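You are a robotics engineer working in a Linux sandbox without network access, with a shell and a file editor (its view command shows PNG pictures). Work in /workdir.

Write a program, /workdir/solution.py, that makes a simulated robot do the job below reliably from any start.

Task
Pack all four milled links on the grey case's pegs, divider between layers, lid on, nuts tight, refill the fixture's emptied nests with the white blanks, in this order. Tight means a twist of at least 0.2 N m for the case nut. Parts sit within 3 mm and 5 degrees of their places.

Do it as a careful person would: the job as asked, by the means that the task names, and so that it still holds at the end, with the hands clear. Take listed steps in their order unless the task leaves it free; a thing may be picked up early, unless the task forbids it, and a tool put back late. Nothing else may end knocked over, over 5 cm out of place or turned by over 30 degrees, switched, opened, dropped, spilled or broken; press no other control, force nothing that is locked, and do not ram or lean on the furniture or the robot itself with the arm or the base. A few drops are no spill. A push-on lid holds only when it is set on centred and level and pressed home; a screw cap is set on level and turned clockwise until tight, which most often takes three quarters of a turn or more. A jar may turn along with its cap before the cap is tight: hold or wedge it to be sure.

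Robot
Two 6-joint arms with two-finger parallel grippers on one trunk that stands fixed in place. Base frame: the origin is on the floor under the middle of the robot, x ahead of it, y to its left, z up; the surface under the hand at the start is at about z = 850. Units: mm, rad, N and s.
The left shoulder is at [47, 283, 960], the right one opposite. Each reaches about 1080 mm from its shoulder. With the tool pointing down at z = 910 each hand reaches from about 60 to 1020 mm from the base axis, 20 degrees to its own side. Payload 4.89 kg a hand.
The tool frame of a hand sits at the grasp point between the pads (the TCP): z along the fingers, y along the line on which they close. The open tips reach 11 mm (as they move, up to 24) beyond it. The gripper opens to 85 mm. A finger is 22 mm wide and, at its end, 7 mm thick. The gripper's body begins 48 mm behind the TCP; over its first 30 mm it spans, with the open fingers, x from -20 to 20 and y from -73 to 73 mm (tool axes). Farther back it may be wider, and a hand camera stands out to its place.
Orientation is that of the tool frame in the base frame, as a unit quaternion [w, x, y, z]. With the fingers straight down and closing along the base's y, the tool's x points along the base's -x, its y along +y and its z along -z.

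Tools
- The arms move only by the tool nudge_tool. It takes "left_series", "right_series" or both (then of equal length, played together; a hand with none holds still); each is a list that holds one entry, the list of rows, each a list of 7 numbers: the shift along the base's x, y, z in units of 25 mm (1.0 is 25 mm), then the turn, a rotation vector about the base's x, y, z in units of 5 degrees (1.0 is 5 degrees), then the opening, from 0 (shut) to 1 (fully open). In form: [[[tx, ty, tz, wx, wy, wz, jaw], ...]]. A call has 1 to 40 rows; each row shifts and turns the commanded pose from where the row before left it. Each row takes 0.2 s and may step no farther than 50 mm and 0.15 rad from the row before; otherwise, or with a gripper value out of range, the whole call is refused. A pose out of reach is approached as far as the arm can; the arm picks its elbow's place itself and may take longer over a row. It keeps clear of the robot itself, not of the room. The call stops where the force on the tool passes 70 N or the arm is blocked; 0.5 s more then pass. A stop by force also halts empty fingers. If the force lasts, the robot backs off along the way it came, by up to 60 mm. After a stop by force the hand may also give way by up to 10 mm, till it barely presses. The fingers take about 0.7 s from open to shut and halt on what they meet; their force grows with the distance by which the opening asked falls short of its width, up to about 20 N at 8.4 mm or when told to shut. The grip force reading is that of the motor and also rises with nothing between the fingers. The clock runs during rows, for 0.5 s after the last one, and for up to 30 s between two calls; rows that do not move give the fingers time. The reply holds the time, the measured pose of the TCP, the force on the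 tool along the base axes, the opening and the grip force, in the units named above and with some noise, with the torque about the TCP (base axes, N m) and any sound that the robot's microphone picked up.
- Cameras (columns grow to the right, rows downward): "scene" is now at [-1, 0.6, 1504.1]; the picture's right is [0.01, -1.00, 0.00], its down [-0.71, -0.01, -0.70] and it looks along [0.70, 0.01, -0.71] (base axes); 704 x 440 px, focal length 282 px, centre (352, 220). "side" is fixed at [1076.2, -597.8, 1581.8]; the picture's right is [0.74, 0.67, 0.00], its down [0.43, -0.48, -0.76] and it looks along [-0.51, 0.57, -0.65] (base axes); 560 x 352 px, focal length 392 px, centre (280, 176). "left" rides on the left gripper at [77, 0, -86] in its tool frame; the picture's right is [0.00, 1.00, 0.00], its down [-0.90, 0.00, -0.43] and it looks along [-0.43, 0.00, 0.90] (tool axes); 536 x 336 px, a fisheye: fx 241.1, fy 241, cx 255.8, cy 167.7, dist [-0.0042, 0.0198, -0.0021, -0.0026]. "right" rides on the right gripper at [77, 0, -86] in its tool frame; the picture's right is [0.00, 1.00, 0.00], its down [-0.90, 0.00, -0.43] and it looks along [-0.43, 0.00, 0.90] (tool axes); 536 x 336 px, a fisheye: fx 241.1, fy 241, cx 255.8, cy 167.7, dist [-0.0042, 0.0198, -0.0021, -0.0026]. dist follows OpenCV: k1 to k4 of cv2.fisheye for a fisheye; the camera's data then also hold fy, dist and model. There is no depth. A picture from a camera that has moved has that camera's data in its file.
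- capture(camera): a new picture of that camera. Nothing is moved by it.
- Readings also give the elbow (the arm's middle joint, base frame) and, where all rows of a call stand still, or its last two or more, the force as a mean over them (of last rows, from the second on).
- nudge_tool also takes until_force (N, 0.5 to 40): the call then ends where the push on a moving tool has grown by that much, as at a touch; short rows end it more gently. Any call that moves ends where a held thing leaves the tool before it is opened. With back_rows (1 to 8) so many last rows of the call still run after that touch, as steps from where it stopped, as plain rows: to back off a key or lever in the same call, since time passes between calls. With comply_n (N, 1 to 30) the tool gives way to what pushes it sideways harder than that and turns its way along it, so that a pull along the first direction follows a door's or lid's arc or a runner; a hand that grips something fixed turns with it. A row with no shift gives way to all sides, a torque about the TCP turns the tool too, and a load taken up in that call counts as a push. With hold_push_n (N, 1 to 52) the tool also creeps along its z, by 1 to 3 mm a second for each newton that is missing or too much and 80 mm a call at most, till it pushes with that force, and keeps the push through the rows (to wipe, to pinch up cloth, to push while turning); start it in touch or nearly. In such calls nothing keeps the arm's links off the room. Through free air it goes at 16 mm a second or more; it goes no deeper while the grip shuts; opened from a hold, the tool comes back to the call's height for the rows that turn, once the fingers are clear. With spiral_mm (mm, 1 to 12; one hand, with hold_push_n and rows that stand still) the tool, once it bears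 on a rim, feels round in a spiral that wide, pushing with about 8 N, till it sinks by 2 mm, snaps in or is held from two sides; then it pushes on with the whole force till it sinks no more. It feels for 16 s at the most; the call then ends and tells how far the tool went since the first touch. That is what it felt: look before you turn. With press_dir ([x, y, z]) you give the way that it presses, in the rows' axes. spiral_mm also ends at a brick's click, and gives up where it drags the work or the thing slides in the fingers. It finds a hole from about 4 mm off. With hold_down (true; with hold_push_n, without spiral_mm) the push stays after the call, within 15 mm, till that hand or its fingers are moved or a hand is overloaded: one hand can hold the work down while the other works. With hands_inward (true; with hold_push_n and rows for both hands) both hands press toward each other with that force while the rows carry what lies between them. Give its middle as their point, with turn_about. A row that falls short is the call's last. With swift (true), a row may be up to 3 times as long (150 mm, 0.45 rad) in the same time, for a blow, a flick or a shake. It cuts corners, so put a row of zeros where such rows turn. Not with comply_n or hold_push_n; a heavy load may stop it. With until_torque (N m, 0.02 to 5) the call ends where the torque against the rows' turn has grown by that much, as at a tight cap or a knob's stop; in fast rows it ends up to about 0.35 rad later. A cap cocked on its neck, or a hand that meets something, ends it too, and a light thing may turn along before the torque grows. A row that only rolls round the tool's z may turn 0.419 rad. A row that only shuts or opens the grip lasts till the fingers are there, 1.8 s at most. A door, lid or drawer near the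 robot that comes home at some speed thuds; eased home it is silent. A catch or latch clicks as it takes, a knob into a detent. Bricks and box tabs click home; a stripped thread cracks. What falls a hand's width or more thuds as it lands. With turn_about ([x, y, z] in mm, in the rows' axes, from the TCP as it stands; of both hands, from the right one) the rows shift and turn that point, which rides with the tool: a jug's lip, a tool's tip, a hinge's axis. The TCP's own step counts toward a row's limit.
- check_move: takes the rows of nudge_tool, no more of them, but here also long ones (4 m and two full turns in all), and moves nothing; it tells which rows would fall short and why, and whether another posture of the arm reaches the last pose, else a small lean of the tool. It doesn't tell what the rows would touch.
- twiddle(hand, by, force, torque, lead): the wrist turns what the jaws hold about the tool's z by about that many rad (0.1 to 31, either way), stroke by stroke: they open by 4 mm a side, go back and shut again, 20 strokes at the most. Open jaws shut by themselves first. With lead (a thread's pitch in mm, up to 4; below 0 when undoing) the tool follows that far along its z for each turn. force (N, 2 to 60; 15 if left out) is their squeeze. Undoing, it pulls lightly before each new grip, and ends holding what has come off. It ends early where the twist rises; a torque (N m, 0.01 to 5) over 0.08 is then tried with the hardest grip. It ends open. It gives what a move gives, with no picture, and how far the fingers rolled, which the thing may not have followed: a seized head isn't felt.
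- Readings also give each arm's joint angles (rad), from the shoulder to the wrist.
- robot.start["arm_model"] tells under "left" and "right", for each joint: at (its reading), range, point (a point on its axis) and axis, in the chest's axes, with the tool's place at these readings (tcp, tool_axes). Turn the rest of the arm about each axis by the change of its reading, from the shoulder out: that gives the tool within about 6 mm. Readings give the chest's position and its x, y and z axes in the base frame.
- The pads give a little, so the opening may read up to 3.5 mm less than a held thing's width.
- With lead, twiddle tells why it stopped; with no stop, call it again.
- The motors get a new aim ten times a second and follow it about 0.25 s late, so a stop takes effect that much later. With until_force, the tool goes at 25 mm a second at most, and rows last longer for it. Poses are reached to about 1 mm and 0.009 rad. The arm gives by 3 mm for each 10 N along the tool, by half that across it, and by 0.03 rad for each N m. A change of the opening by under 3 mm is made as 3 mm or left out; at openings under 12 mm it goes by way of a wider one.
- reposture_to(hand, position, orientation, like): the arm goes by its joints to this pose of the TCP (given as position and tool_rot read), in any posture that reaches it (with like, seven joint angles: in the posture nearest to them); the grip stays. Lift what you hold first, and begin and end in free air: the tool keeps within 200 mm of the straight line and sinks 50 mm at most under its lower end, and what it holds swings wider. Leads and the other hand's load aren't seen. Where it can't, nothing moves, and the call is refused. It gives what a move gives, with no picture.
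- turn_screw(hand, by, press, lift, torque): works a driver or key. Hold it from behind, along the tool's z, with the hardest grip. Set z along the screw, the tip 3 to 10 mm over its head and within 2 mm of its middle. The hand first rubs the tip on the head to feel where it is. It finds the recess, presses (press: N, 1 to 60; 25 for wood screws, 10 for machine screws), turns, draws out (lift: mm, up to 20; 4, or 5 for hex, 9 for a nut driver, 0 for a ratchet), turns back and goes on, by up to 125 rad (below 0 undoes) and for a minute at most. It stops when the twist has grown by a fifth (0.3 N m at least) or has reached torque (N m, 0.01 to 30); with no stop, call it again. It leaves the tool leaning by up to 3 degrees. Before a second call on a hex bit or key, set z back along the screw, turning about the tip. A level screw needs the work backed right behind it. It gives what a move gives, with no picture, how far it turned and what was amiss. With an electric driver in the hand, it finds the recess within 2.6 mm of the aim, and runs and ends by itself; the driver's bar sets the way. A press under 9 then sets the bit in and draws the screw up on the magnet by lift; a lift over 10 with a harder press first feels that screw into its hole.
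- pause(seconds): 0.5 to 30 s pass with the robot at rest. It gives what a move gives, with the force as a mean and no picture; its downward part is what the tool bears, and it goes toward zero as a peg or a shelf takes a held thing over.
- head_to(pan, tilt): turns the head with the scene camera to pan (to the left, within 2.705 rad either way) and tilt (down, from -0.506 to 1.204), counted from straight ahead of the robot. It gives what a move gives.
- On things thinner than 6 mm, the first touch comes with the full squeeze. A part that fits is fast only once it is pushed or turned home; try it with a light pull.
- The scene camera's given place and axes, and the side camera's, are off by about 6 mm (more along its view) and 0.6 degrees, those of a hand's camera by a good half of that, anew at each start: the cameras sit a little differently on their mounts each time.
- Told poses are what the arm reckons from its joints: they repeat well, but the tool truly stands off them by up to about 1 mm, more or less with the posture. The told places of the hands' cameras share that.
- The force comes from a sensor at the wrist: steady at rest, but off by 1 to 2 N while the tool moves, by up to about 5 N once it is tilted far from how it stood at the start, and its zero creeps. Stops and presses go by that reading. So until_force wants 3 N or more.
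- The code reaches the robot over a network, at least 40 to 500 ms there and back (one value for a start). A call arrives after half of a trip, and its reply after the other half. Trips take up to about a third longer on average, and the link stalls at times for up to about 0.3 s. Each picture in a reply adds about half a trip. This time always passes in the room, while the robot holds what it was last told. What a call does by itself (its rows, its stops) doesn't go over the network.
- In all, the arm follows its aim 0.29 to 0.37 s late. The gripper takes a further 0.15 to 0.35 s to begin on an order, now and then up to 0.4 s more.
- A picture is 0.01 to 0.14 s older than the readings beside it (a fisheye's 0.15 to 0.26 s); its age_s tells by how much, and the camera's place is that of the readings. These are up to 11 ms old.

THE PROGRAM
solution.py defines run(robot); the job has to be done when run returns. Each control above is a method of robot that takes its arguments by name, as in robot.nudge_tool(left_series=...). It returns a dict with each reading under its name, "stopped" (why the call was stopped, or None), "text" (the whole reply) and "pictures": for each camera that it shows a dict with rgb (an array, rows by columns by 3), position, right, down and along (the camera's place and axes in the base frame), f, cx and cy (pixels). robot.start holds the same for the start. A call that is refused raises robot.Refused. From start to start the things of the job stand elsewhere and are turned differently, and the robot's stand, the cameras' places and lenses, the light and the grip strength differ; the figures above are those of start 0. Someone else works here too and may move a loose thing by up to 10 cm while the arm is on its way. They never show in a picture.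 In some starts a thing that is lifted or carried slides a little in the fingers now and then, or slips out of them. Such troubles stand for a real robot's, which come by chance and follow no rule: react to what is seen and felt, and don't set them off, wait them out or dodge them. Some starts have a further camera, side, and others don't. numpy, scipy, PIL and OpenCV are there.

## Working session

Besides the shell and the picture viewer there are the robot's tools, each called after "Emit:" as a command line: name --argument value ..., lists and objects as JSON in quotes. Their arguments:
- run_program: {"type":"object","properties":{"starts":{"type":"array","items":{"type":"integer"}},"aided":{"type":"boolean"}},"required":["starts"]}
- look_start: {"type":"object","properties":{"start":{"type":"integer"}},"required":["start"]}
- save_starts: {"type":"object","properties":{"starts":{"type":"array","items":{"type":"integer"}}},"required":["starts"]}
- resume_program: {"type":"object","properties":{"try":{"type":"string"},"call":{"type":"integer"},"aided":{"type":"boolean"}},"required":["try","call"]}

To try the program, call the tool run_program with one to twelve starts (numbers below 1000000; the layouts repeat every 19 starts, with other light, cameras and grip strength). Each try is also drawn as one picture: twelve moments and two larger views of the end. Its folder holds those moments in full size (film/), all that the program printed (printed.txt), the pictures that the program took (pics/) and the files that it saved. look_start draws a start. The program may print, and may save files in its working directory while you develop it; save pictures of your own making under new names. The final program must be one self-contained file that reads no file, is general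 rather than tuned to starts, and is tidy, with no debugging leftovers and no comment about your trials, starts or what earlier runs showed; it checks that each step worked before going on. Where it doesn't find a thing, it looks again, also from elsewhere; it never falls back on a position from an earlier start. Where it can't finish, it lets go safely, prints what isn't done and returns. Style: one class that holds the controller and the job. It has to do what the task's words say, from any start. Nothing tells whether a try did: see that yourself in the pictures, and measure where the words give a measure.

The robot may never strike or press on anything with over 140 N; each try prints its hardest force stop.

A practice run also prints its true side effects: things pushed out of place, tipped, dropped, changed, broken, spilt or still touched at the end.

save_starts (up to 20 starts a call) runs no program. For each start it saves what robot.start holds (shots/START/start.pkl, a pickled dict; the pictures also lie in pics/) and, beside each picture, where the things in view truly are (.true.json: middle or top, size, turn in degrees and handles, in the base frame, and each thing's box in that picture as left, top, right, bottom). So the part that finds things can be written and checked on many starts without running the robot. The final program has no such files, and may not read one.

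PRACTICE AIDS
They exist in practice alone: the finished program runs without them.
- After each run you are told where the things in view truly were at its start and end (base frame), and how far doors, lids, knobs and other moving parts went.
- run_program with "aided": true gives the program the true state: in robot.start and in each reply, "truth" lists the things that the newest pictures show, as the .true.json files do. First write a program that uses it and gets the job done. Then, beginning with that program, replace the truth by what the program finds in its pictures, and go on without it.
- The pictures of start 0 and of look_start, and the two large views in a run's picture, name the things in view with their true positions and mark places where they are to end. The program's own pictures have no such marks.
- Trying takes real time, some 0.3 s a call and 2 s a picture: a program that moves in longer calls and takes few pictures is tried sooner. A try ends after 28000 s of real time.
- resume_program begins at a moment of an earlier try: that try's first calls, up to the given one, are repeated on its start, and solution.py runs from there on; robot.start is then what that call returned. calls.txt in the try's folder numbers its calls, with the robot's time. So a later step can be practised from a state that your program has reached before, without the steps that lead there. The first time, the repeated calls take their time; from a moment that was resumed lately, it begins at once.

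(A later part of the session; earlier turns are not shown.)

```bash
cd /workdir && ls && cat build.sh mk3.sh && wc -l src/* && cat src/1_head* src/2_arms*
```

```text
__pycache__
base.py
boxes.txt
build.sh
calL0.npy
chk.sh
crop.py
dev.py
e1.py
ed.py
exp1.py
exp2.py
exp3.py
exp4.py
exp5.py
exp6.py
exp7.py
exp8.py
geo.py
geo2.py
hz.py
kin.py
lay.py
lg.sh
mk3.sh
mont.py
nutdata.pkl
pics
pm.py
res.py
rl.sh
runs
rv.py
shots
solution.py
src
src_v14
src_v21
src_v23
src_v27
start0
t1.py
t10.py
t11.py
t12.py
t13.py
t14.py
t15.py
t16.py
t17.py
t18.py
t19.py
t2.py
t20.py
t21.py
t22.py
t23.py
t24.py
t25.py
t26.py
t27.py
t28.py
t28h.py
t29.py
t3.py
t30.py
t31.py
t32.py
t33.py
t34.py
t35.py
t4.py
t5.py
t6.py
t7.py
t8.py
t9.py
tq.py
v
vis.py
#!/bin/bash
# build.sh [final]
cd /workdir
if [ "$1" = final ]; then cat src/[0-9]_*.py | grep -v '#DBG$' > solution.py; else cat src/[0-9]_*.py > solution.py; fi
python3 -m py_compile solution.py && wc -l solution.py
#!/bin/bash
cd /workdir; ./build.sh; echo "SEED, SHARE = $1, ${2:-0.6}" >> solution.py; cat exp3.py >> solution.py; python3 -m py_compile solution.py
  294 src/1_head.py
  152 src/2_arms.py
  239 src/3_vision.py
  151 src/4_find.py
  179 src/5_handle.py
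  235 src/6_rescue.py
   75 src/7_nuts.py
  194 src/8_job.py
 1519 total
"""Packs the four milled links into their case, closes it and refills the fixture.

Every part is found by matching a model of its edges to the hand cameras' pictures. Before a part
is set down, it and its place are measured in one and the same picture, so that the errors of arm
and camera cancel; the last millimetre is found by feel. Lengths are in mm and angles in degrees
unless a name says otherwise; poses are 4 x 4 matrices in the base frame. A part's own frame has
its origin in the middle of its underside and x along its length.
"""
import itertools
from types import SimpleNamespace

import cv2
import numpy as np
from scipy import fft, ndimage, optimize
from scipy.spatial.transform import Rotation

HANDS = ("left", "right")
SIDE = {"left": 1, "right": -1}
SHOULDER = {hand: (60.0, 420.0 * SIDE[hand], 960.0) for hand in HANDS}
ARM_LENGTH = 817.2
BENCH_Z = 850.0
FULL_OPENING = 85.3
UP = (0.0, 0.0, 1.0)
LEAN = 25.5  # of the tool, so that its camera looks straight down

# Points of the bench to look at, in this order, until a thing is found, and the headings and leans to look with.
LOOKOUTS = ((520, -200), (520, 200), (720, -380), (760, 0), (520, 0), (830, -80), (830, 140), (700, -180),
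            (450, -450), (450, 420), (330, -150), (330, 150))
STANCES = ((0, 10), (90, LEAN), (90, 35), (-90, LEAN), (-90, 45), (0, -10), (0, -25))

# Length, width and height of the parts, and of the other postures in which they can come to rest after a fall.
SIZE = {
    "link": (100, 32, 16), "blank": (100, 32, 16), "nut": (26, 26, 16), "divider": (134, 104, 3), "lid": (142, 112, 4),
    "bar on edge": (100, 16, 32), "link upside down": (100, 32, 16), "link on end": (16, 32, 100),
    "nut upside down": (26, 26, 16), "nut on edge": (16, 26, 26),
}
BARS, PLATES, ROUND = ("link", "blank"), ("divider", "lid"), ("nut", "nut upside down")
NUTS = (*ROUND, "nut on edge")
QUARTER_TURNED = {"link upside down": "link on end", "link on end": "link",
                  "nut upside down": "nut on edge", "nut on edge": "nut"}
GRIP_WIDTH = {**{kind: size[1] for kind, size in SIZE.items()}, "divider": 14, "lid": 60}
TIP_HEIGHT = {"link": 2, "blank": 2, "divider": 5, "lid": 6, "nut": 3, "bar on edge": 18, "nut upside down": 2, "nut on edge": 8}
CASE_FLOOR, CASE_RIM, LID_TOP, STUD_TOP, STUD_X = 4.0, 43.0, 47.0, 59.0, 82.0
PEG_X, PEG_Y, PEG_HEIGHT, KNOB_Y = 29.0, 34.0, 7.0, 36.0
TRAY_FLOOR, LOOSE_TOP = 4.0, 22.0
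NUT_PITCH, NUT_OPENING = 1.0, 37.0
NUT_DROP = 6.5  # how far a nut slides down its stud before the thread takes
TIGHT = 0.2  # N m
NEST_FLOOR, NEST_WALL, NEST_PITCH, FIXTURE_TOP = 77.0, 20.0, 356.0, 101.0
NESTS = ("right nest", "left nest")
GUARD_CORNER = (-180.0, 118.0, 313.0)  # from the left nest; the spindle's guard lies beyond it on all three axes
APRON = 490.0  # from the nests to the middle of the bench's front strip
LARGE = ("divider", "lid", "case", "closed case", *NESTS)
NEST_GRIP = {"right nest": (90, 6.5), "left nest": (-90, -11.5)}  # the tool's heading; where the fingers fit in
STANDS_AT = {"link": TRAY_FLOOR, "right nest": NEST_FLOOR, "left nest": NEST_FLOOR}

# Solid pieces, each as two corners and its height over the bench: of half the case, of a nest, of the fixture.
CASE_BLOCKS = (((-71, 53), (71, 56), CASE_RIM), ((68, -56), (71, 56), CASE_RIM), ((68, -11), (93, 11), CASE_RIM))
NEST_BLOCKS = (((-52, -44), (-39, 53), 93), ((16, -52), (43, -26), 91), ((16, 9), (43, 35), 91), ((43, -50), (75, 50), 93))
FIXTURE_BLOCKS = (((-24, -122), (90, 489), NEST_FLOOR), ((-26, -68), (86, -50), 97), ((-26, 406), (86, 424), 97),
                  ((-165, 78), (-98, 233), 83), ((-98, 64), (-49, 277), 89), ((-50, 72), (-24, 222), 97))

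# Offsets to try where a part does not go in, in units of its play.
RING = [(0, 0), (1, 0), (-1, 0), (0.5, 0.9), (-0.5, -0.9), (-0.5, 0.9), (0.5, -0.9)]
PROBES = [(0, 0)] + RING + [(1.8 * x, 1.8 * y) for x, y in RING]

# How far a pose may stray from its first guess: shifts in mm, turns in degrees.
ON_BENCH = (20, 20, 0.15, 0.1, 0.1, 10)
RESTING = (20, 20, 1.0, 0.1, 0.1, 10)
ON_UNKNOWN_LEVEL = (20, 20, 3.0, 0.1, 0.1, 10)
IN_HAND = (5, 5, 3.0, 1.5, 1.5, 5)
NOT_TIPPED = (5, 5, 0.3, 0.15, 0.15, 5)
SLID_DOWN = (0.3, 0.3, 6.0, 1.0, 1.0, 5)
FALLEN = (20, 20, 10.0, 8.0, 8.0, 10)
TIPS = ((20, 0, 0), (40, 0, 0), (0, 20, 0), (30, 12, 0), (30, -12, 0))  # further first guesses for a fallen part, either way

# Columns of an edge model, and the roles of its points: marks, such as holes, tell a part from what merely has its
# outline; details only help to place it. Points that face nowhere count only on the silhouette.
POINT, TANGENT, FACING, BRIGHTER, ROLE = slice(0, 3), slice(3, 6), slice(6, 9), 9, 10
OUTLINE, MARK, DETAIL = 0, 1, 2


def frame(x=0.0, y=0.0, z=0.0, yaw=0.0):
    pose = turn((0, 0, yaw))
    pose[:3, 3] = x, y, z
    return pose


def turn(degrees):
    pose = np.eye(4)
    pose[:3, :3] = cv2.Rodrigues(np.radians(np.asarray(degrees, float)))[0]
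    return pose


def small_move(six):
    pose = turn(six[3:])
    pose[:3, 3] = six[:3]
    return pose


def six_of(pose):
    return np.r_[pose[:3, 3], Rotation.from_matrix(pose[:3, :3]).as_rotvec(degrees=True)]


def shifted(pose, x=0.0, y=0.0, z=0.0):
    return frame(x, y, z) @ pose


def carried(pose, points):
    return np.asarray(points, float) @ pose[:3, :3].T + pose[:3, 3]


def yaw_of(pose):
    return float(np.degrees(np.arctan2(-pose[0, 1], pose[1, 1])))


def tilt_of(pose):
    return float(np.degrees(np.arccos(min(1.0, abs(pose[2, 2])))))


def levelled(pose):
    return frame(*pose[:3, 3], yaw_of(pose))


def apart(a, b):
    return float(np.linalg.norm(a[:2, 3] - b[:2, 3]))


def twist_between(a, b):
    """The turn about the vertical between two poses of a part whose ends are alike."""
    return (yaw_of(a) - yaw_of(b) + 90) % 180 - 90


def coincide(pose, seat, tolerance):
    """Whether a part whose ends are alike lies at this seat."""
    angle = max(tilt_of(pose), abs(twist_between(pose, seat)))
    return apart(pose, seat) < tolerance and (pose - seat)[2, 3] < tolerance + 0.5 and angle < tolerance + 1


def tool_pose(x, y, z, yaw=0.0, lean=0.0):
    """The fingers point down; a lean brings the camera over them and the wrist the other way."""
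    return frame(x, y, z, yaw) @ turn((0, 180 + lean, 0))


def poses_between(start, goal, step):
    """Evenly spaced poses that end at the goal; the turn about the vertical never goes round the back."""
    shift, swing = goal[:3, 3] - start[:3, 3], yaw_of(goal) - yaw_of(start)
    rest = six_of(frame(yaw=-swing) @ goal @ np.linalg.inv(start))[3:]
    count = int(np.ceil(max(1, np.linalg.norm(shift) / step, np.hypot(swing, np.linalg.norm(rest)) / 8)))
    upright = shifted(start, *-start[:3, 3])
    return [frame(*start[:3, 3] + shift * share, swing * share) @ turn(rest * share) @ upright
            for share in np.linspace(0, 1, count + 1)[1:]]


def approach(tool):
    """The pose from which the fingers come down around a part: above the grip, in the plane of their pads."""
    up = UP - tool[2, 1] * tool[:3, 1]
    return shifted(tool, *28 * up / np.linalg.norm(up))


def tip_reach(width):
    """How far the fingertips reach beyond the TCP at this opening."""
    return float(np.interp(width, (13, 25, 32, 38, 51, 65, 85), (25, 24.6, 24, 23.4, 21.3, 18.3, 11.5)))


def brassiness(colours):
    """About 0.5 for brass and 0 for grey or orange."""
    red, green, blue = np.moveaxis(colours, -1, 0)
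    return np.clip((green - blue) / (green + blue + 12), 0, 1) * (0.95 * green < red) * (red < 1.9 * green)


def box_corners(xs, ys, zs):
    return np.array(list(itertools.product(xs, ys, zs)), float)


def edge(a, b, z, brighter=1, role=OUTLINE, facing=UP, margin=0.0, step=4.0):
    """Points on a level edge; brighter tells whether its left side tends to be the brighter one."""
    a, b = np.array([*a, z], float), np.array([*b, z], float)
    length = np.linalg.norm(b - a)
    tangent = (b - a) / length
    count = max(2, round((length - 2 * margin) / step))
    along = margin + (np.arange(count) + 0.5) * (length - 2 * margin) / count
    return np.c_[a + along[:, None] * tangent, np.tile([*tangent, *facing, brighter, role], (count, 1))]


def rectangle(xs, ys, z, brighter=1, role=OUTLINE, margin=1.5, step=4.0, foot=False):
    """The edges of a top face, or those at the foot of a block, which show from their own side."""
    (x0, x1), (y0, y1) = sorted(xs), sorted(ys)
    corners = [(x0, y0), (x1, y0), (x1, y1), (x0, y1), (x0, y0)]
    outward = [(0, -1, 0), (1, 0, 0), (0, 1, 0), (-1, 0, 0)]
    return np.vstack([edge(corners[i], corners[i + 1], z, brighter, role, outward[i] if foot else UP, margin, step)
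                      for i in range(4)])


def circle(x, y, z, radius, brighter=1, role=OUTLINE, count=16, facing=(0.0, 1.0)):
    """Points on a level circle; facing tells from where they show, in parts outward and upward."""
    angle = np.linspace(0, 2 * np.pi, count, endpoint=False)
    cos, sin, one = np.cos(angle), np.sin(angle), np.ones(count)
    return np.c_[x + radius * cos, y + radius * sin, z * one, -sin, cos, 0 * one,
                 facing[0] * cos, facing[0] * sin, facing[1] * one, brighter * one, role * one]


def knurled_head(top, foot):
    """The rims, each as height and radius, where they outline a nut's head; the near top rim only glares."""
    return np.vstack([circle(0, 0, *top, count=36, facing=(-0.9, 0.35)), circle(0, 0, *foot, count=30, facing=(1, 0))])


def nut_on_edge():
    """A nut that stands on its knurls, with its top toward -x."""
    pose = frame(8, 0, 13) @ turn((0, -90, 0))
    model = np.vstack([circle(0, 0, z, radius, 0, count=count, facing=(0, 0))
                       for z, radius, count in ((15.4, 13.0, 36), (5.9, 12.65, 36), (0.3, 6.5, 18))])
    model[:, POINT], model[:, TANGENT] = carried(pose, model[:, POINT]), model[:, TANGENT] @ pose[:3, :3].T
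    return model


def eared_outline(z, ear_end):
    """The outline that case and lid share: a plate with an ear at each end."""
    plate = rectangle((-71, 71), (-56, 56), z, margin=7)
    ears = [rectangle((s * 66, s * ear_end), (-11, 11), z, margin=5, step=2.0) for s in (1, -1)]
    return np.vstack([plate[np.abs(plate[:, 1]) > 13]] + [e[np.abs(e[:, 0]) > 73] for e in ears])


def nest_model(out, plate_hole, blocks):
    """One end of the fixture, seen from the floor of its near nest; out is the way to that end."""
    plate_end = out * (plate_hole + 25)
    parts = [circle(x, out * plate_hole, 0.4, 4.5, -1, MARK) for x in (-0.7, 65.5)]
    parts += [circle(x, out * 59.05, 19.5, 5.9, -1, MARK) for x in (-7.7, 66.7)]
    parts += [edge((x, out * 78), (x, plate_end), 0.4, 0, margin=3) for x in (-24.4, 90.5)]
    parts += [edge((-24.4, plate_end), (90.5, plate_end), 0.4, 0, margin=3),
              edge((-25.6, out * 67.9), (86, out * 67.9), 19.5, 0, margin=3),
              rectangle((-51.8, -39), (-43.6, 53.1), 15.7),
              rectangle((43, 75), (-50, 50), 16, 0)]
    parts += [circle(29.5, y, 14.2, 6.5, 0) for y in blocks]
    return np.vstack(parts)


def build_models():
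    bar = [rectangle((-50, 50), (-16, 16), 16, step=3.0),
           rectangle((-50, 50), (-16, 16), 0, 0, DETAIL, step=6.0, foot=True)]
    pegs = list(itertools.product((PEG_X, -PEG_X), (PEG_Y, -PEG_Y)))
    return {
        "blank": np.vstack(bar),
        "link": np.vstack(bar[:1] + [circle(s * PEG_Y, 0, 16, 3.85, -1, MARK, 20) for s in (1, -1)]),
        "divider": np.vstack([rectangle((-67, 67), (-52, 52), 3, margin=5)]
                             + [circle(0, s * KNOB_Y, 20, 6.9, 0, DETAIL, 20) for s in (1, -1)]
                             + [circle(x, y, 10, 2.5, 0, DETAIL, 8) for x, y in pegs]),
        "lid": np.vstack([eared_outline(4, 94), rectangle((-30, 30), (-7, 7), 21, -1, DETAIL, 3, 6.0)]
                         + [circle(s * STUD_X, 0, 4, 3.4, -1, MARK) for s in (1, -1)]),
        "case": np.vstack([eared_outline(CASE_RIM, 93), rectangle((-68, 68), (-53, 53), CASE_RIM, -1, margin=5)]),
        "closed case": np.vstack([eared_outline(LID_TOP, 94),
                                  rectangle((-30, 30), (-7, 7), CASE_RIM + 21, -1, OUTLINE, 3, 6.0)]),
        "nut": np.vstack([knurled_head((15.4, 13.0), (5.9, 12.65)), circle(0, 0, 16, 2.95, -1, MARK)]),
        "nut upside down": np.vstack([knurled_head((10.1, 12.65), (0.6, 13.0)), circle(0, 0, 16, 2.95, -1, MARK),
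                                      circle(0, 0, 16, 6.5, 0, DETAIL)]),
        "nut on edge": nut_on_edge(),
        "bar on edge": np.vstack([rectangle((-50, 50), (-8, 8), 32, step=3.0),
                                  rectangle((-50, 50), (-8, 8), 0, 0, DETAIL, step=6.0, foot=True)]
                                 + [edge((s * 50, -s * 6), (s * 50, s * 6), 32, role=MARK, step=1.5) for s in (1, -1)]),
        "right nest": nest_model(-1, 96.6, (23.5, -36.5)),
        "left nest": nest_model(1, 107.5, (20, -42)),
    }


np.set_printoptions(suppress=True, linewidth=200)  #DBG
def trace(*a): print(*a, file=open("log.txt", "a"), flush=True)  #DBG
def show(f): return (f"<{f.kind} {show(f.pose)} sup {f.support:.2f} hol {f.marks:.2f} seen {f.seen:.2f} dbt {f.doubt:.2f}>" if hasattr(f, "kind") else "None" if f is None else "(%.1f %.1f %.1f y%.2f t%.2f)" % (*f[:3, 3], yaw_of(f), tilt_of(f)))  #DBG
MODELS = build_models()
CAMERA_MOUNT = frame(77, 0, -86) @ turn((0, -LEAN, 0)) @ turn((0, 0, 90))
CAMERA_BODY = carried(CAMERA_MOUNT, box_corners((-25, 0, 25), (-20, 20), (-35, 5)))


class LinkPacker:
    """The controller and the job. A step that cannot go on raises RuntimeError."""

    def __init__(self, robot):
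        self.robot = robot
        self.readings = dict(robot.start)
        self.aim = {hand: self.pose(hand) for hand in HANDS}
        self.jaw = {hand: 1.0 for hand in HANDS}
        self.parked = set()
        self.mount_error = {hand: np.eye(4) for hand in HANDS}
        self.bench = {hand: BENCH_Z for hand in HANDS}
        self.held = {hand: None for hand in HANDS}
        self.overviews = []
        self.first_views = []  # of the whole work area, before anything was moved
        self.case = None
        self.divider_in_case = frame(z=CASE_FLOOR + 16)
        self.nests = {}
        self.placed = []
        self.free_spots = []
        self.lost_at = None  # where the part at hand went astray
        self.laid_at = None  # where it was laid down again
        self.failed_grips = []

    # ------------------------------------------------------------------ arms

    def pose(self, hand):
        pose = frame(*self.readings[hand + "_position"])
        pose[:3, :3] = Rotation.from_quat(np.roll(self.readings[hand + "_tool_rot"], -1)).as_matrix()
        return pose

    def width(self, hand):
        return self.readings[hand + "_gripper_width"]

    @staticmethod
    def wrist_joints(hand, tool):
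        """The joint at the forearm's end and the one behind the tool, with the tool at this pose."""
        wrist, offset = carried(tool, (0, 0, -242.0)), 133.3 * SIDE[hand]
        x, y, _ = wrist - SHOULDER[hand]
        heading = np.arctan2(y, x) + np.arcsin(offset / max(np.hypot(x, y), 134.0))
        across = np.array([-np.sin(heading), np.cos(heading), 0.0])
        axis = np.cross(tool[:3, 2], across)
        return np.array([wrist + offset * across - 99.7 * axis / np.linalg.norm(axis), wrist])

    def spare_reach(self, hand, tool):
        """How much farther the arm could stretch with its tool at this pose."""
        return ARM_LENGTH - float(np.linalg.norm(self.wrist_joints(hand, tool)[0] - SHOULDER[hand]))

    def near_guard(self, hand, tool):
        """Whether the wrist would come close to the spindle's guard."""
        if not self.nests:
            return False
        gaps = np.maximum(carried(self.nests["left nest"], GUARD_CORNER) - self.wrist_joints(hand, tool), 0)
        return np.linalg.norm(gaps, axis=1).min() < 85

    def within_reach(self, hand, tool):
        """The pose, taken to the right as far as the guard needs and drawn back as far as the arm does."""
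        poses = (shifted(tool, y=-aside) for aside in range(0, 400, 5))
        tool = next((pose for pose in poses if not self.near_guard(hand, pose)), tool)
        poses = (shifted(tool, x=-back) for back in range(0, 200, 5))
        return next((pose for pose in poses if self.spare_reach(hand, pose) > 8), tool)

    def move(self, hand, *goals, opening=None, step=45.0, still=0, **options):
        """Moves the tool through these poses and tells why it was stopped, or None."""
        if opening is not None:
            self.jaw[hand] = min(1.0, opening / FULL_OPENING)
        path = [self.aim[hand], *goals]
        poses = path[:1] + [pose for a, b in zip(path, path[1:]) for pose in poses_between(a, b, step)]
        poses += path[-1:] * still
        rows = [[*map(float, np.r_[(b - a)[:3, 3] / 25, six_of(b @ np.linalg.inv(a))[3:] / 5]), self.jaw[hand]]
                for a, b in zip(poses, poses[1:])]
        for first in range(0, len(rows), 40):
            self.readings.update(self.robot.nudge_tool(**{hand + "_series": [rows[first:first + 40]]}, **options))
            if self.readings["stopped"]:
                break
        stopped = self.readings["stopped"]
        drift = six_of(np.linalg.inv(path[-1]) @ self.pose(hand))
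        lost_track = stopped or options.keys() & {"hold_push_n", "comply_n"} or np.abs(drift).max() > 3
        self.aim[hand] = self.pose(hand) if lost_track else path[-1] @ small_move(0.25 * drift)
        if stopped or np.abs(drift).max() > 3: trace("   move", hand, show(path[-1]), "->", show(self.pose(hand)), self.readings[hand + "_wrist_force"], self.width(hand), (stopped or "")[:150])  #DBG
        if self.held[hand]:
            self.check_hold(hand)
        return stopped

    def set_opening(self, hand, opening):
        self.move(hand, opening=opening, still=1)

    def settle(self, hand, goal, tolerance):
        """The joints stop a little off their aim, differently each time: comes back until they are close."""
        for attempt in range(6):
            self.move(hand, shifted(goal, z=5) @ frame(1.5, 1.5, 0, 1.5), goal)
            miss = np.hypot(apart(self.pose(hand), goal), twist_between(self.pose(hand), goal))
            if miss < tolerance + 0.04 * attempt:
                break
        trace("   settle", attempt, round(miss, 2))  #DBG

    def obstacles(self):
        """Roomy boxes around the case, the fixture and its vise, each as pose, two corners and height."""
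        if not self.nests:
            return [(frame(), (-2000, -2000), (2000, 2000), FIXTURE_TOP)]
        nest = self.nests["right nest"]
        return [(self.case, (-71, -56), (71, 56), LID_TOP), (self.case, (-95, -13), (95, 13), CASE_RIM + 25),
                (nest, (-55, -122), (120, 490), FIXTURE_TOP), (nest, (-165, 64), (120, 277), FIXTURE_TOP)]

    def blocks(self):
        """Boxes that closely fit the case's walls, the fixture and the parts in their places."""
        if not self.nests:
            return []
        boxes = [(self.case @ frame(yaw=yaw), *box) for yaw in (0, 180) for box in CASE_BLOCKS]
        boxes += [(nest, *box) for nest in self.nests.values() for box in NEST_BLOCKS]
        boxes += [(self.nests["right nest"], *box) for box in FIXTURE_BLOCKS]
        for place in self.placed:
            seat, (length, width, height) = place.seat(), SIZE[place.kind]
            boxes.append((seat, (-length / 2, -width / 2), (length / 2, width / 2), seat[2, 3] - BENCH_Z + height))
        return boxes

    def depths(self, hand, points, boxes, floor=0.0, margin=0.0):
        """How deep these points lie under the tops of the boxes, or elsewhere under this height over the bench."""
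        tops = np.full(len(points), floor)
        for pose, low, high, top in boxes:
            local = carried(np.linalg.inv(pose), points)[:, :2]
            inside = np.all((local + margin > low) & (local - margin < high), axis=1)
            tops[inside] = np.maximum(tops[inside], top)
        return self.bench[hand] + tops - points[:, 2]

    def rise_needed(self, hand, tool):
        """How much higher the tool has to be for gripper, camera and load to clear all things."""
        held = self.held[hand]
        solids = self.gripper_solids(self.width(hand)) + [CAMERA_BODY]
        solids += self.part_solids(held.kind, held.grip) if held else self.gripper_solids(FULL_OPENING)
        points = carried(tool, np.vstack(solids))
        lever = abs(carried(np.linalg.inv(held.grip), (0, 0, 18))[0]) if held else 0.0
        sag = 3 * max(0.0, lever - 12)  # a bar that is held by one end may swing down
        return 14 + sag + self.depths(hand, points, self.obstacles(), LOOSE_TOP if held else STUD_TOP, 22).max()

    def raised(self, hand, tool):
        return shifted(tool, z=max(0.0, self.rise_needed(hand, tool)))

    def travel(self, hand, goal, opening=None):
        """Goes to the goal with the other arm out of the way."""
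        self.park(HANDS[hand == "left"])
        self.parked.discard(hand)
        self.fly(hand, goal, opening)

    def fly(self, hand, goal, opening=None):
        """Goes up, across and down to the goal; a load is carried gently and no higher than it has to be."""
        if self.near_guard(hand, goal):
            raise RuntimeError(f"the {hand} arm would come too close to the guard")
        start, step = self.aim[hand], 25.0 if self.held[hand] else 45.0
        way = [self.within_reach(hand, pose) for pose in [start, *poses_between(start, goal, step - 1)]]
        heights = ndimage.maximum_filter1d([pose[2, 3] + self.rise_needed(hand, pose) for pose in way], 3)
        way = [self.within_reach(hand, shifted(pose, z=max(0.0, z - pose[2, 3]))) for pose, z in zip(way, heights)]
        stopped = way[0][2, 3] > start[2, 3] + 1 and self.move(hand, way[0], step=step)
        stopped = stopped or self.move(hand, *way[1:], goal, opening=opening, step=step, still=2)
        if stopped:
            nearest = np.argmin([np.linalg.norm((pose - self.pose(hand))[:3, 3]) for pose in (*way, goal)])
            self.move(hand, (start, *way)[nearest], step=15.0)
            raise RuntimeError(f"the {hand} arm was stopped on its way")
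        if np.linalg.norm(self.pose(hand)[:3, 3] - goal[:3, 3]) > 15:
            raise RuntimeError(f"the {hand} arm did not reach its goal")

    def park(self, hand):
        if hand not in self.parked:
            self.fly(hand, tool_pose(330, 430 * SIDE[hand], 1080), None if self.held[hand] else FULL_OPENING)
            self.parked.add(hand)

    def lower(self, hand, depth, force=4.0, step=4.0):
        """Lowers the tool by this much or until it touches, and tells whether it touched."""
        return bool(self.move(hand, shifted(self.aim[hand], z=-depth), step=step, until_force=force))

    def check_hold(self, hand):
        held = self.held[hand]
        if self.width(hand) < GRIP_WIDTH[held.kind] - 5 or "left the" in (self.readings["stopped"] or ""):
            self.held[hand], self.lost_at = None, self.pose(hand) @ held.grip
            raise RuntimeError(f"the {held.kind} slipped out of the fingers")
```

```bash
cd /workdir && cat src/3_vision* src/4_find*
```

```text
    # ------------------------------------------------------------------ pictures

    def look(self, hand):
        self.shots = getattr(self, "shots", 0) + 1; trace("   picture", self.shots, hand, show(self.pose(hand)), self.width(hand), "t", self.readings["t"])  #DBG
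        self.readings.update(self.robot.capture(camera=hand))
        return self.view_of(hand, self.readings["pictures"][hand], self.pose(hand), self.width(hand))

    def view_of(self, hand, picture, tool, width):
        """A picture with its camera's corrected pose and a map of the pixels that show the room."""
        told = np.eye(4)
        u, _, vt = np.linalg.svd(np.array([picture["right"], picture["down"], picture["along"]], float).T)
        told[:3, :3], told[:3, 3] = u @ vt, picture["position"]
        image = cv2.GaussianBlur(picture["rgb"].astype(np.float32), (0, 0), 0.7)
        view = SimpleNamespace(hand=hand, lens=picture, image=image, tool=tool, told=told,
                               camera=told @ self.mount_error[hand])
        rows, columns = np.indices(image.shape[:2])
        view.clear = np.hypot(columns - picture["cx"], rows - picture["cy"]) < 1.1 * picture["f"]
        view.clear[:3] = view.clear[-3:] = view.clear[:, :3] = view.clear[:, -3:] = False
        view = self.without(view, [carried(view.tool, solid) for solid in self.gripper_solids(width)])
        slope = np.linalg.norm(image[:, 2:] - image[:, :-2], axis=2)[view.clear[:, 1:-1]] / 2
        view.faint = float(np.clip(3.0 * np.percentile(slope, 30), 1.5, 5.0))
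        return view

    @staticmethod
    def gripper_solids(width):
        """Convex pieces that cover the gripper, in the tool frame."""
        half, tip = width / 2, tip_reach(width)
        elbow_y, elbow_z = np.interp(width, (0, 85), (54, 64)), np.interp(width, (0, 85), (-58, -84))
        slices = [
            ((11.5, half, half + 7.5, tip), (11.5, half, half + 14, tip - 38)),
            ((13, half, half + 15, tip - 38), (13, half + 1, half + 32, tip - 48), (13, half + 1, half + 32, tip - 57)),
            ((20, half + 1, half + 14, tip - 42), (20, 5, 21, -77)),
            ((14, half + 18, half + 32, tip - 51), (14, elbow_y - 12, elbow_y + 9, elbow_z)),
            ((22, 0, 42, -52), (38, 0, 42, -80)),
        ]
        return [np.vstack([box_corners((-x, 0, x), (side * y0, side * y1), (z,)) for x, y0, y1, z in piece])
                for piece in slices for side in (1, -1)]

    @staticmethod
    def part_solids(kind, pose):
        boxes = [SIZE[kind]] + ([(188, 22, 4), (60, 14, 22)] if kind == "lid" else [])
        spread = np.linspace(-0.5, 0.5, 5)
        return [carried(pose, box_corners(x * spread, y * spread, (0, z))) for x, y, z in boxes]

    def without(self, view, solids):
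        """The view with all that these convex solids hide left out."""
        hidden = np.zeros(view.clear.shape, np.uint8)
        for solid in solids:
            cv2.fillConvexPoly(hidden, cv2.convexHull(np.round(self.project(view, solid)).astype(np.int32)), 1)
        clear = view.clear & (cv2.dilate(hidden, np.ones((5, 5), np.uint8)) == 0)
        return SimpleNamespace(**{**vars(view), "clear": clear})

    @staticmethod
    def project(view, points):
        local = (points - view.camera[:3, 3]) @ view.camera[:3, :3]
        lens = view.lens
        radius = np.hypot(local[..., 0], local[..., 1]) + 1e-9
        angle = np.minimum(np.arctan2(radius, local[..., 2]), 1.45)
        scale = angle * np.polyval([*lens["dist"][::-1], 1.0], angle ** 2) / radius
        return local[..., :2] * scale[..., None] * (lens["f"], lens["fy"]) + (lens["cx"], lens["cy"])

    @staticmethod
    def shows(view, pixels):
        height, width = view.clear.shape
        columns, rows = np.moveaxis(np.round(pixels).astype(int), -1, 0)
        return view.clear[np.clip(rows, 0, height - 1), np.clip(columns, 0, width - 1)]

    def colours(self, view, pose, points):
        """The colours at those of a part's points that show."""
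        pixels = self.project(view, carried(pose, points))
        columns, rows = np.round(pixels[self.shows(view, pixels)]).astype(int).T
        return view.image[rows, columns] + 1.0

    def colour(self, view, pose, points):
        colours = self.colours(view, pose, points)
        return np.median(colours, axis=0) if len(colours) >= 3 else None

    # ------------------------------------------------------------------ edge models

    def visible_edges(self, view, model, pose):
        """The model's points that the camera can see; those that lie in the case may be behind its walls."""
        points = carried(pose, model[:, POINT])
        sight, pixels = view.camera[:3, 3] - points, self.project(view, points)
        seen = np.sum(sight * (model[:, FACING] @ pose[:3, :3].T), axis=1) > 0.15 * np.linalg.norm(sight, axis=1)
        if not model[:, FACING].any():
            seen[cv2.convexHull(pixels.astype(np.float32), returnPoints=False).ravel()] = True
        if self.case is not None:
            depth = self.case[2, 3] + CASE_RIM - points[:, 2]
            in_case, at_rim = (np.abs(carried(np.linalg.inv(self.case), spots)[:, :2])
                               for spots in (points, points + sight * (depth / sight[:, 2])[:, None]))
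            seen &= (depth < 6) | np.any(in_case > (72, 57), axis=1) | np.all(at_rim < (66.5, 51.5), axis=1)
        return model[seen & self.shows(view, pixels)]

    def measure_edges(self, view, model, pose, radius):
        """For each model point: the nearest fitting edge across it, its normal and a weight."""
        points = carried(pose, model[:, POINT])
        pixels = self.project(view, points)
        along = self.project(view, points + 0.1 * model[:, TANGENT] @ pose[:3, :3].T) - pixels
        along /= np.linalg.norm(along, axis=1, keepdims=True)
        normal = np.c_[along[:, 1], -along[:, 0]]
        steps = np.arange(-radius - 0.75, radius + 0.8, 0.25)
        profiles = []
        for aside in (-0.8, 0.0, 0.8):
            at = (pixels + aside * along)[:, None] + normal[:, None] * steps[:, None]
            profiles.append(cv2.remap(view.image, at.astype(np.float32), None, cv2.INTER_CUBIC))
        profile = sum(profiles) / 3
        slope, steps = profile[:, 4:] - profile[:, :-4], steps[2:-2]
        strength = np.linalg.norm(slope, axis=2)
        crosswise = np.linalg.norm(profiles[2] - profiles[0], axis=2)[:, 2:-2] / 1.6
        merit = np.sqrt(strength) * np.exp(-0.5 * (steps / (0.6 * radius)) ** 2)
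        merit *= np.where(slope.sum(axis=2) * model[:, BRIGHTER, None] < 0, 0.5, 1.0)
        merit *= (strength > view.faint) & (crosswise < 0.6 * strength)
        merit = merit[:, 1:-1] * ((strength[:, 1:-1] >= strength[:, :-2]) & (strength[:, 1:-1] > strength[:, 2:]))
        index, best = np.arange(len(points)), merit.argmax(axis=1) + 1
        before, peak, after = (strength[index, best + k] for k in (-1, 0, 1))
        offset = steps[best] + 0.125 * np.clip((before - after) / np.minimum(before - 2 * peak + after, -1e-6), -1, 1)
        weight = (merit.max(axis=1) > 0) * np.minimum(1.0, peak / (4 * view.faint))
        return pixels + normal * offset[:, None], normal, weight

    def fit(self, views, kind, guess, freedom=RESTING, radii=(5, 3.5, 2.5, 1.5, 1.5)):
        """Refines a part's pose on the edges in these views and tells how well the result is borne out."""
        pose, whole = guess, MODELS[kind]
        stiffness = np.diag(1.0 / np.square(freedom))
        if kind in ROUND:
            stiffness[5, 5] = 100.0
        for radius in radii:
            shown = [(view, self.visible_edges(view, whole, pose)) for view in views]
            if min(len(model) for _, model in shown) < 12:
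                return SimpleNamespace(kind=kind, pose=guess, support=0.0, marks=0.0, seen=0.0, doubt=np.inf)
            measured = [self.measure_edges(view, model, pose, radius) for view, model in shown]
            found, normal, weight = map(np.concatenate, zip(*measured))

            def misses(trial):
                pixels = np.vstack([self.project(view, carried(trial, model[:, POINT])) for view, model in shown])
                return np.sum((pixels - found) * normal, axis=1)

            miss = misses(pose)
            jacobian = np.stack([(misses(pose @ small_move(0.01 * unit)) - miss) / 0.01 for unit in np.eye(6)], axis=1)
            for _ in range(4):
                trust = weight / (1 + (4 * miss / radius) ** 2) / 0.5 ** 2
                information = jacobian.T @ (jacobian * trust[:, None]) + stiffness
                pull = jacobian.T @ (trust * miss) + stiffness @ six_of(np.linalg.inv(guess) @ pose)
                pose = pose @ small_move(-np.linalg.solve(information, pull))
                miss = misses(pose)
        matched = (weight > 0) & (np.abs(miss) < 0.9)
        roles = np.concatenate([model[:, ROLE] for _, model in shown])
        main, marks = roles != DETAIL, roles == MARK
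        spread = np.sqrt(np.diag(np.linalg.inv(information)))
        return SimpleNamespace(
            kind=kind, pose=pose,
            support=matched[main].sum() / max(main.sum(), 1),
            marks=matched[marks].sum() / max(marks.sum(), 1),
            seen=main.sum() / np.sum(whole[:, ROLE] != DETAIL) / len(views),
            doubt=float(max(spread[0], spread[1], spread[5])))

    def edge_directions(self, view, xs, ys, z):
        """Edge directions on a level plane, as complex numbers of twice their angle."""
        points = np.stack(np.broadcast_arrays(xs[:, None], ys[None, :], z), axis=-1)
        pixels = self.project(view, points)
        pixels_per_cell = (xs[1] - xs[0]) * view.lens["f"] / np.linalg.norm(points - view.camera[:3, 3], axis=-1)
        plan = cv2.remap(view.image, pixels.astype(np.float32), None, cv2.INTER_LINEAR)
        slope = cv2.Sobel(plan, cv2.CV_32F, 0, 1, scale=1 / 8) + 1j * cv2.Sobel(plan, cv2.CV_32F, 1, 0, scale=1 / 8)
        energy = np.sum(np.abs(slope) ** 2, axis=2) + (1.5 * view.faint * pixels_per_cell) ** 2
        return (np.sum(slope ** 2, axis=2) / energy * self.shows(view, pixels)).astype(np.complex64)

    def candidates(self, view, kind, centre, reach, swing, cell, count):
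        """The level poses around centre at which the part's outline matches the picture best."""
        model = MODELS[kind][MODELS[kind][:, ROLE] != DETAIL]
        radius = np.hypot(model[:, 0], model[:, 1]).max()
        size = fft.next_fast_len(int(2 * (reach + radius) / cell) + 4)
        offsets = (np.arange(size) - size // 2) * cell
        xs, ys = centre[0, 3] + offsets, centre[1, 3] + offsets
        levels = np.round(model[:, 2] / 8)
        layers = [(model[levels == level], fft.fft2(self.edge_directions(
            view, xs, ys, centre[2, 3] + model[levels == level, 2].mean()))) for level in np.unique(levels)]
        steps = 0 if kind == "nut" else int(np.ceil(swing / np.degrees(1.8 * cell / radius)))
        best, best_yaw = np.full((size, size), -1.0), np.zeros((size, size))
        for yaw in yaw_of(centre) + np.linspace(-swing, swing, 2 * steps + 1) * (steps > 0):
            spin, product = np.exp(1j * np.radians(yaw)), 0
            for points, spectrum in layers:
                at = (points[:, 0] + 1j * points[:, 1]) * spin / cell
                template = np.zeros((size, size), np.complex64)
                np.add.at(template, (np.round(at.real).astype(int), np.round(at.imag).astype(int)),
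                          -((points[:, 3] + 1j * points[:, 4]) * spin) ** 2)
                product = product + spectrum * np.conj(fft.fft2(template))
            score = fft.ifft2(product).real / len(model)
            best_yaw[score > best] = yaw
            best = np.maximum(best, score)
        best[np.maximum.outer(np.abs(offsets), np.abs(offsets)) > reach] = -1
        rows, columns = np.nonzero((best == ndimage.maximum_filter(best, int(8 / cell) | 1)) & (best > 0.08))
        order = np.argsort(-best[rows, columns])[:count]
        return [frame(xs[i], ys[j], centre[2, 3], best_yaw[i, j]) for i, j in zip(rows[order], columns[order])]

    def looks_right(self, view, found):
        """Whether colours and marks agree with the kind of part that was matched."""
        kind, pose = found.kind, found.pose
        if kind in ("link", "bar on edge"):
            return found.marks > (0.45 if kind == "link" else 0.65)
        if kind not in ("nut", "blank", *PLATES):
            return True
        length, width, height = SIZE[kind]
        spread = np.array((-0.35, -0.2, 0.2, 0.35))
        top = self.colour(view, pose, box_corners(length * spread * (0.9 if kind == "nut" else 1), width * spread, (height,)))
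        if top is None:
            return False
        red, green, blue = top
        if kind == "divider":
            return red > 1.4 * green and red > 2.0 * blue
        if kind == "nut":
            return found.marks > 0.3 and brassiness(top) > 0.2
        if kind == "lid":
            handle = self.colour(view, pose, box_corners((-20, -10, 0, 10, 20), (-2, 2), (20,)))
            return red < 1.5 * green and (handle is None or handle.sum() < 0.8 * top.sum())
        around = self.colours(view, pose, rectangle((-60, 60), (-32, 32), 0)[:, POINT])
        if len(around) < 10 or np.mean(around[:, 2] / around[:, 0] > 1.35 * blue / red) > 0.6:
            return False  # the blanks in the blue tray are of aluminium
        marks = self.fit([view], "link", pose, (0.05,) * 6, radii=(1.5,)).marks
        return marks < 0.45 and red < 1.5 * blue and top.sum() > 1.15 * np.percentile(around.sum(axis=1), 40)

    def search(self, view, kind, centre, reach, swing=90.0, freedom=RESTING, count=8):
        """All parts of this kind within reach of centre, the best matched first."""
        distance = np.linalg.norm(view.camera[:3, 3] - centre[:3, 3])
        cell = float(np.clip(max(distance / 170, reach / 200), 1.0, 2.2))
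        guesses = self.candidates(view, kind, centre, reach, swing, cell, count)
        if freedom == FALLEN:
            top = frame(z=SIZE[kind][2])
            guesses += [guess @ top @ turn(way * np.array(tip)) @ np.linalg.inv(top)
                        for guess in guesses[:3] for tip in TIPS for way in (1, -1)]
        results = [self.fit([view], kind, guess, freedom) for guess in (centre, *guesses)]
        return self.ranked(found for found in results if found.support > 0.55 and found.seen > 0.3
                           and found.doubt < 4 and self.looks_right(view, found))

    @staticmethod
    def ranked(results):
        """The matches from the best down, each thing only once."""
        results = sorted(results, key=lambda found: -(found.support - 0.3) * np.sqrt(found.seen))
        return [a for i, a in enumerate(results)
                if all(apart(a.pose, b.pose) > (80 if a.kind in LARGE else 20) for b in results[:i])]

    # ------------------------------------------------------------------ finding things

    @staticmethod
    def viewpoint(place, distance, yaw=0.0, lean=LEAN):
        """The tool pose from which the camera looks at the place from this far away."""
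        tool = tool_pose(0, 0, 0, yaw, lean)
        return shifted(tool, *place[:3, 3] - carried(tool @ CAMERA_MOUNT, (0, 0, distance)))

    @staticmethod
    def nearer_hand(place):
        return HANDS[int(place[1, 3] < -50 - 0.4 * max(0, place[0, 3] - 750))]

    def look_over(self, place, distance, hand=None, aside=(0, 0)):
        """Looks down at a place, in the first stance that the arm reaches well, or else from as near as it gets."""
        hand = hand or self.nearer_hand(place)
        poses = [self.raised(hand, self.viewpoint(place, distance, yaw * SIDE[hand], lean) @ frame(*aside))
                 for yaw, lean in STANCES]
        pose = max(poses, key=lambda pose: min(self.spare_reach(hand, pose), 15) - 300 * self.near_guard(hand, pose))
        self.travel(hand, self.within_reach(hand, pose), FULL_OPENING)
        return self.look(hand)

    def survey(self, x, y):
        view = self.look_over(frame(x, y, BENCH_Z), 340)
        view.centre, view.disturbed = (x, y), []
        view.shot = self.shots  #DBG
        self.overviews.append(view)
        return view

    def sightings(self, kind, views):
        """What these overviews show of one kind of thing, the best matched first."""
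        results = []
        for view in views:
            view.camera = view.told @ self.mount_error[view.hand]
            centre = frame(*view.centre, self.bench[view.hand] + STANDS_AT.get(kind, 0))
            swing = 8 if kind in NESTS else 90
            for found in self.search(view, kind, centre, 280, swing, ON_UNKNOWN_LEVEL, count=20 if kind == "nut" else 10):
                untouched = all(apart(found.pose, pose) > 20 for _, pose in view.disturbed)
                if kind not in SIZE or untouched and self.is_loose(kind, found.pose) and self.rests(view.hand, found):
                    results.append(found)
        trace("  sightings", *map(show, self.ranked(results)))  #DBG
        return self.ranked(results)

    def hints(self, kind, tried):
        """Yields where a thing seems to be, each spot twice at most: from the pictures at hand, then from new ones."""
        for lookout in (None, *LOOKOUTS):
            for found in self.sightings(kind, [self.survey(*lookout)] if lookout else self.overviews)[:3]:
                if sum(apart(found.pose, pose) < 15 for pose in tried) < 2:
                    tried.append(found.pose)
                    yield found.pose

    def is_loose(self, kind, pose):
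        """Whether this is neither a part already in its place nor an aluminium blank in a tray or a rear nest."""
        if kind == "blank":
            x, y, _ = pose[:3, 3] - self.nests["right nest"][:3, 3]
            if x > -215 and y < -200 or any(apart(pose, nest @ frame(x=59)) < 15 for nest in self.nests.values()):
                return False
        return all(kind != place.kind or np.linalg.norm((pose - place.seat())[:3, 3]) > 11 for place in self.placed)

    def rests(self, hand, found):
        """Whether a match lies as a real part would: neither sunk into the things around nor floating over them."""
        (length, width, height), spread = SIZE[found.kind], np.linspace(-0.4, 0.4, 7)
        core = carried(found.pose, box_corners(length * spread, width * spread, (height / 2,)))
        hull = np.vstack(self.part_solids(found.kind, found.pose))
        return (np.mean(self.depths(hand, core, self.blocks()) > 4) < 0.5
                and self.depths(hand, hull, self.obstacles(), LOOSE_TOP, 8).max() > -10)

    def clutter(self, spot):
        """The share of sharp edges that the first overviews show on the bench around this spot."""
        patch = box_corners(np.arange(-80, 100, 3), np.arange(-130, 130, 3), (0,))
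        edges = [SimpleNamespace(**{**vars(view), "image": ndimage.morphological_gradient(view.image.mean(axis=2), 3)})
                 for view in self.first_views[:2]]
        return np.mean(np.concatenate([self.colours(view, frame(*spot, BENCH_Z), patch) for view in edges]) > 30)

    def calibrate(self, hand):
        """Finds how the hand's camera sits on its mount, and the bench's height, from views of a plate."""
        for kind in ("lid", "divider")[::-SIDE[hand]]:
            for hint in self.hints(kind, []):
                views = self.views_around(hand, kind, hint)
                if views and self.adjust_mount(hand, kind, views):
                    return
        raise RuntimeError(f"no plate was found to check the {hand} camera on")

    def views_around(self, hand, kind, pose):
        """Pictures of a part from several sides, each with the part's pose in it; begins anew if that moves."""
        stances = ((0, 0, 235, 0), (0, 25, 215, 120), (0, 25, 215, -120), (-80, 28, 205, 0), (0, 25, 320, 0), (80, 28, 205, 0))
        views = []
        for _ in range(14):
            yaw, lean, distance, aside = stances[len(views)]
            tool = self.viewpoint(pose, distance, yaw * SIDE[hand], lean) @ frame(y=aside)
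            self.travel(hand, self.within_reach(hand, tool), FULL_OPENING)
            view = self.look(hand)
            results = [found for found in self.search(view, kind, pose, 130, freedom=(20, 20, 5, 1, 1, 10)) if found.support > 0.75]
            trace("  calibration view", *map(show, results))  #DBG
            if not results:
                return None
            turned = results[0].pose @ frame(yaw=180 * (abs(six_of(np.linalg.inv(pose) @ results[0].pose)[5]) > 90))
            if apart(turned, pose) > (22 if views else 40):
                views = []
            else:
                views.append((view, turned))
            pose = levelled(turned)
            if len(views) == len(stances):
                return views
        return None

    def adjust_mount(self, hand, kind, views):
        first = levelled(views[0][1])

        def unpack(values):
            return small_move(values[:6]), shifted(first, *values[6:9]) @ frame(yaw=values[9])

        def misses(values):
            mount_error, part = unpack(values)
            terms = [values[:6] / (3, 3, 3, 0.4, 0.4, 0.4)]
            for view, model, (found, normal, weight) in measurements:
                view.camera = view.told @ mount_error
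                pixels = self.project(view, carried(part, model[:, POINT]))
                terms.append(np.sum((pixels - found) * normal, axis=1) * np.sqrt(weight) / 0.4)
            return np.concatenate(terms)

        measurements = []
        for view, pose in views:
            model = self.visible_edges(view, MODELS[kind][MODELS[kind][:, ROLE] != DETAIL], pose)
            measurements.append((view, model, self.measure_edges(view, model, pose, 1.5)))
        result = optimize.least_squares(misses, np.zeros(10), loss="soft_l1")
        trace("calibrate", hand, kind, result.x.round(2), show(unpack(result.x)[1]), "miss80", round(np.percentile(np.abs(result.fun), 80), 3))  #DBG
        if np.percentile(np.abs(result.fun), 80) > 1.5:
            return False
        self.mount_error[hand], part = unpack(result.x)
        self.bench[hand] = part[2, 3]
        return True

    def find_fixed(self, kind):
        """Finds the case or a nest and makes sure of it from close by."""
        for hint in self.hints(kind, []):
            view = self.look_over(hint, 260 if kind == "case" else 200, "left" if kind in NESTS else None)
            found = self.find_near(view, kind, hint)
            if found and found.support > 0.75 and found.seen > 0.6:
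                return found.pose
        raise RuntimeError(f"the {kind} was not found")

    def find_near(self, view, kind, last, least=0.65):
        """The case or a nest in this view, at or around the pose where it was last seen."""
        guess = frame(*last[:2, 3], self.bench[view.hand] + STANDS_AT.get(kind, 0), yaw_of(last))
        for reach, swing in ((8, 3), (130, 8 if kind in NESTS else 45)):
            results = self.search(view, kind, guess, reach, swing, count=4)
            trace("  near", *map(show, results))  #DBG
            if results and results[0].support > least:
                return results[0]
        return None
```

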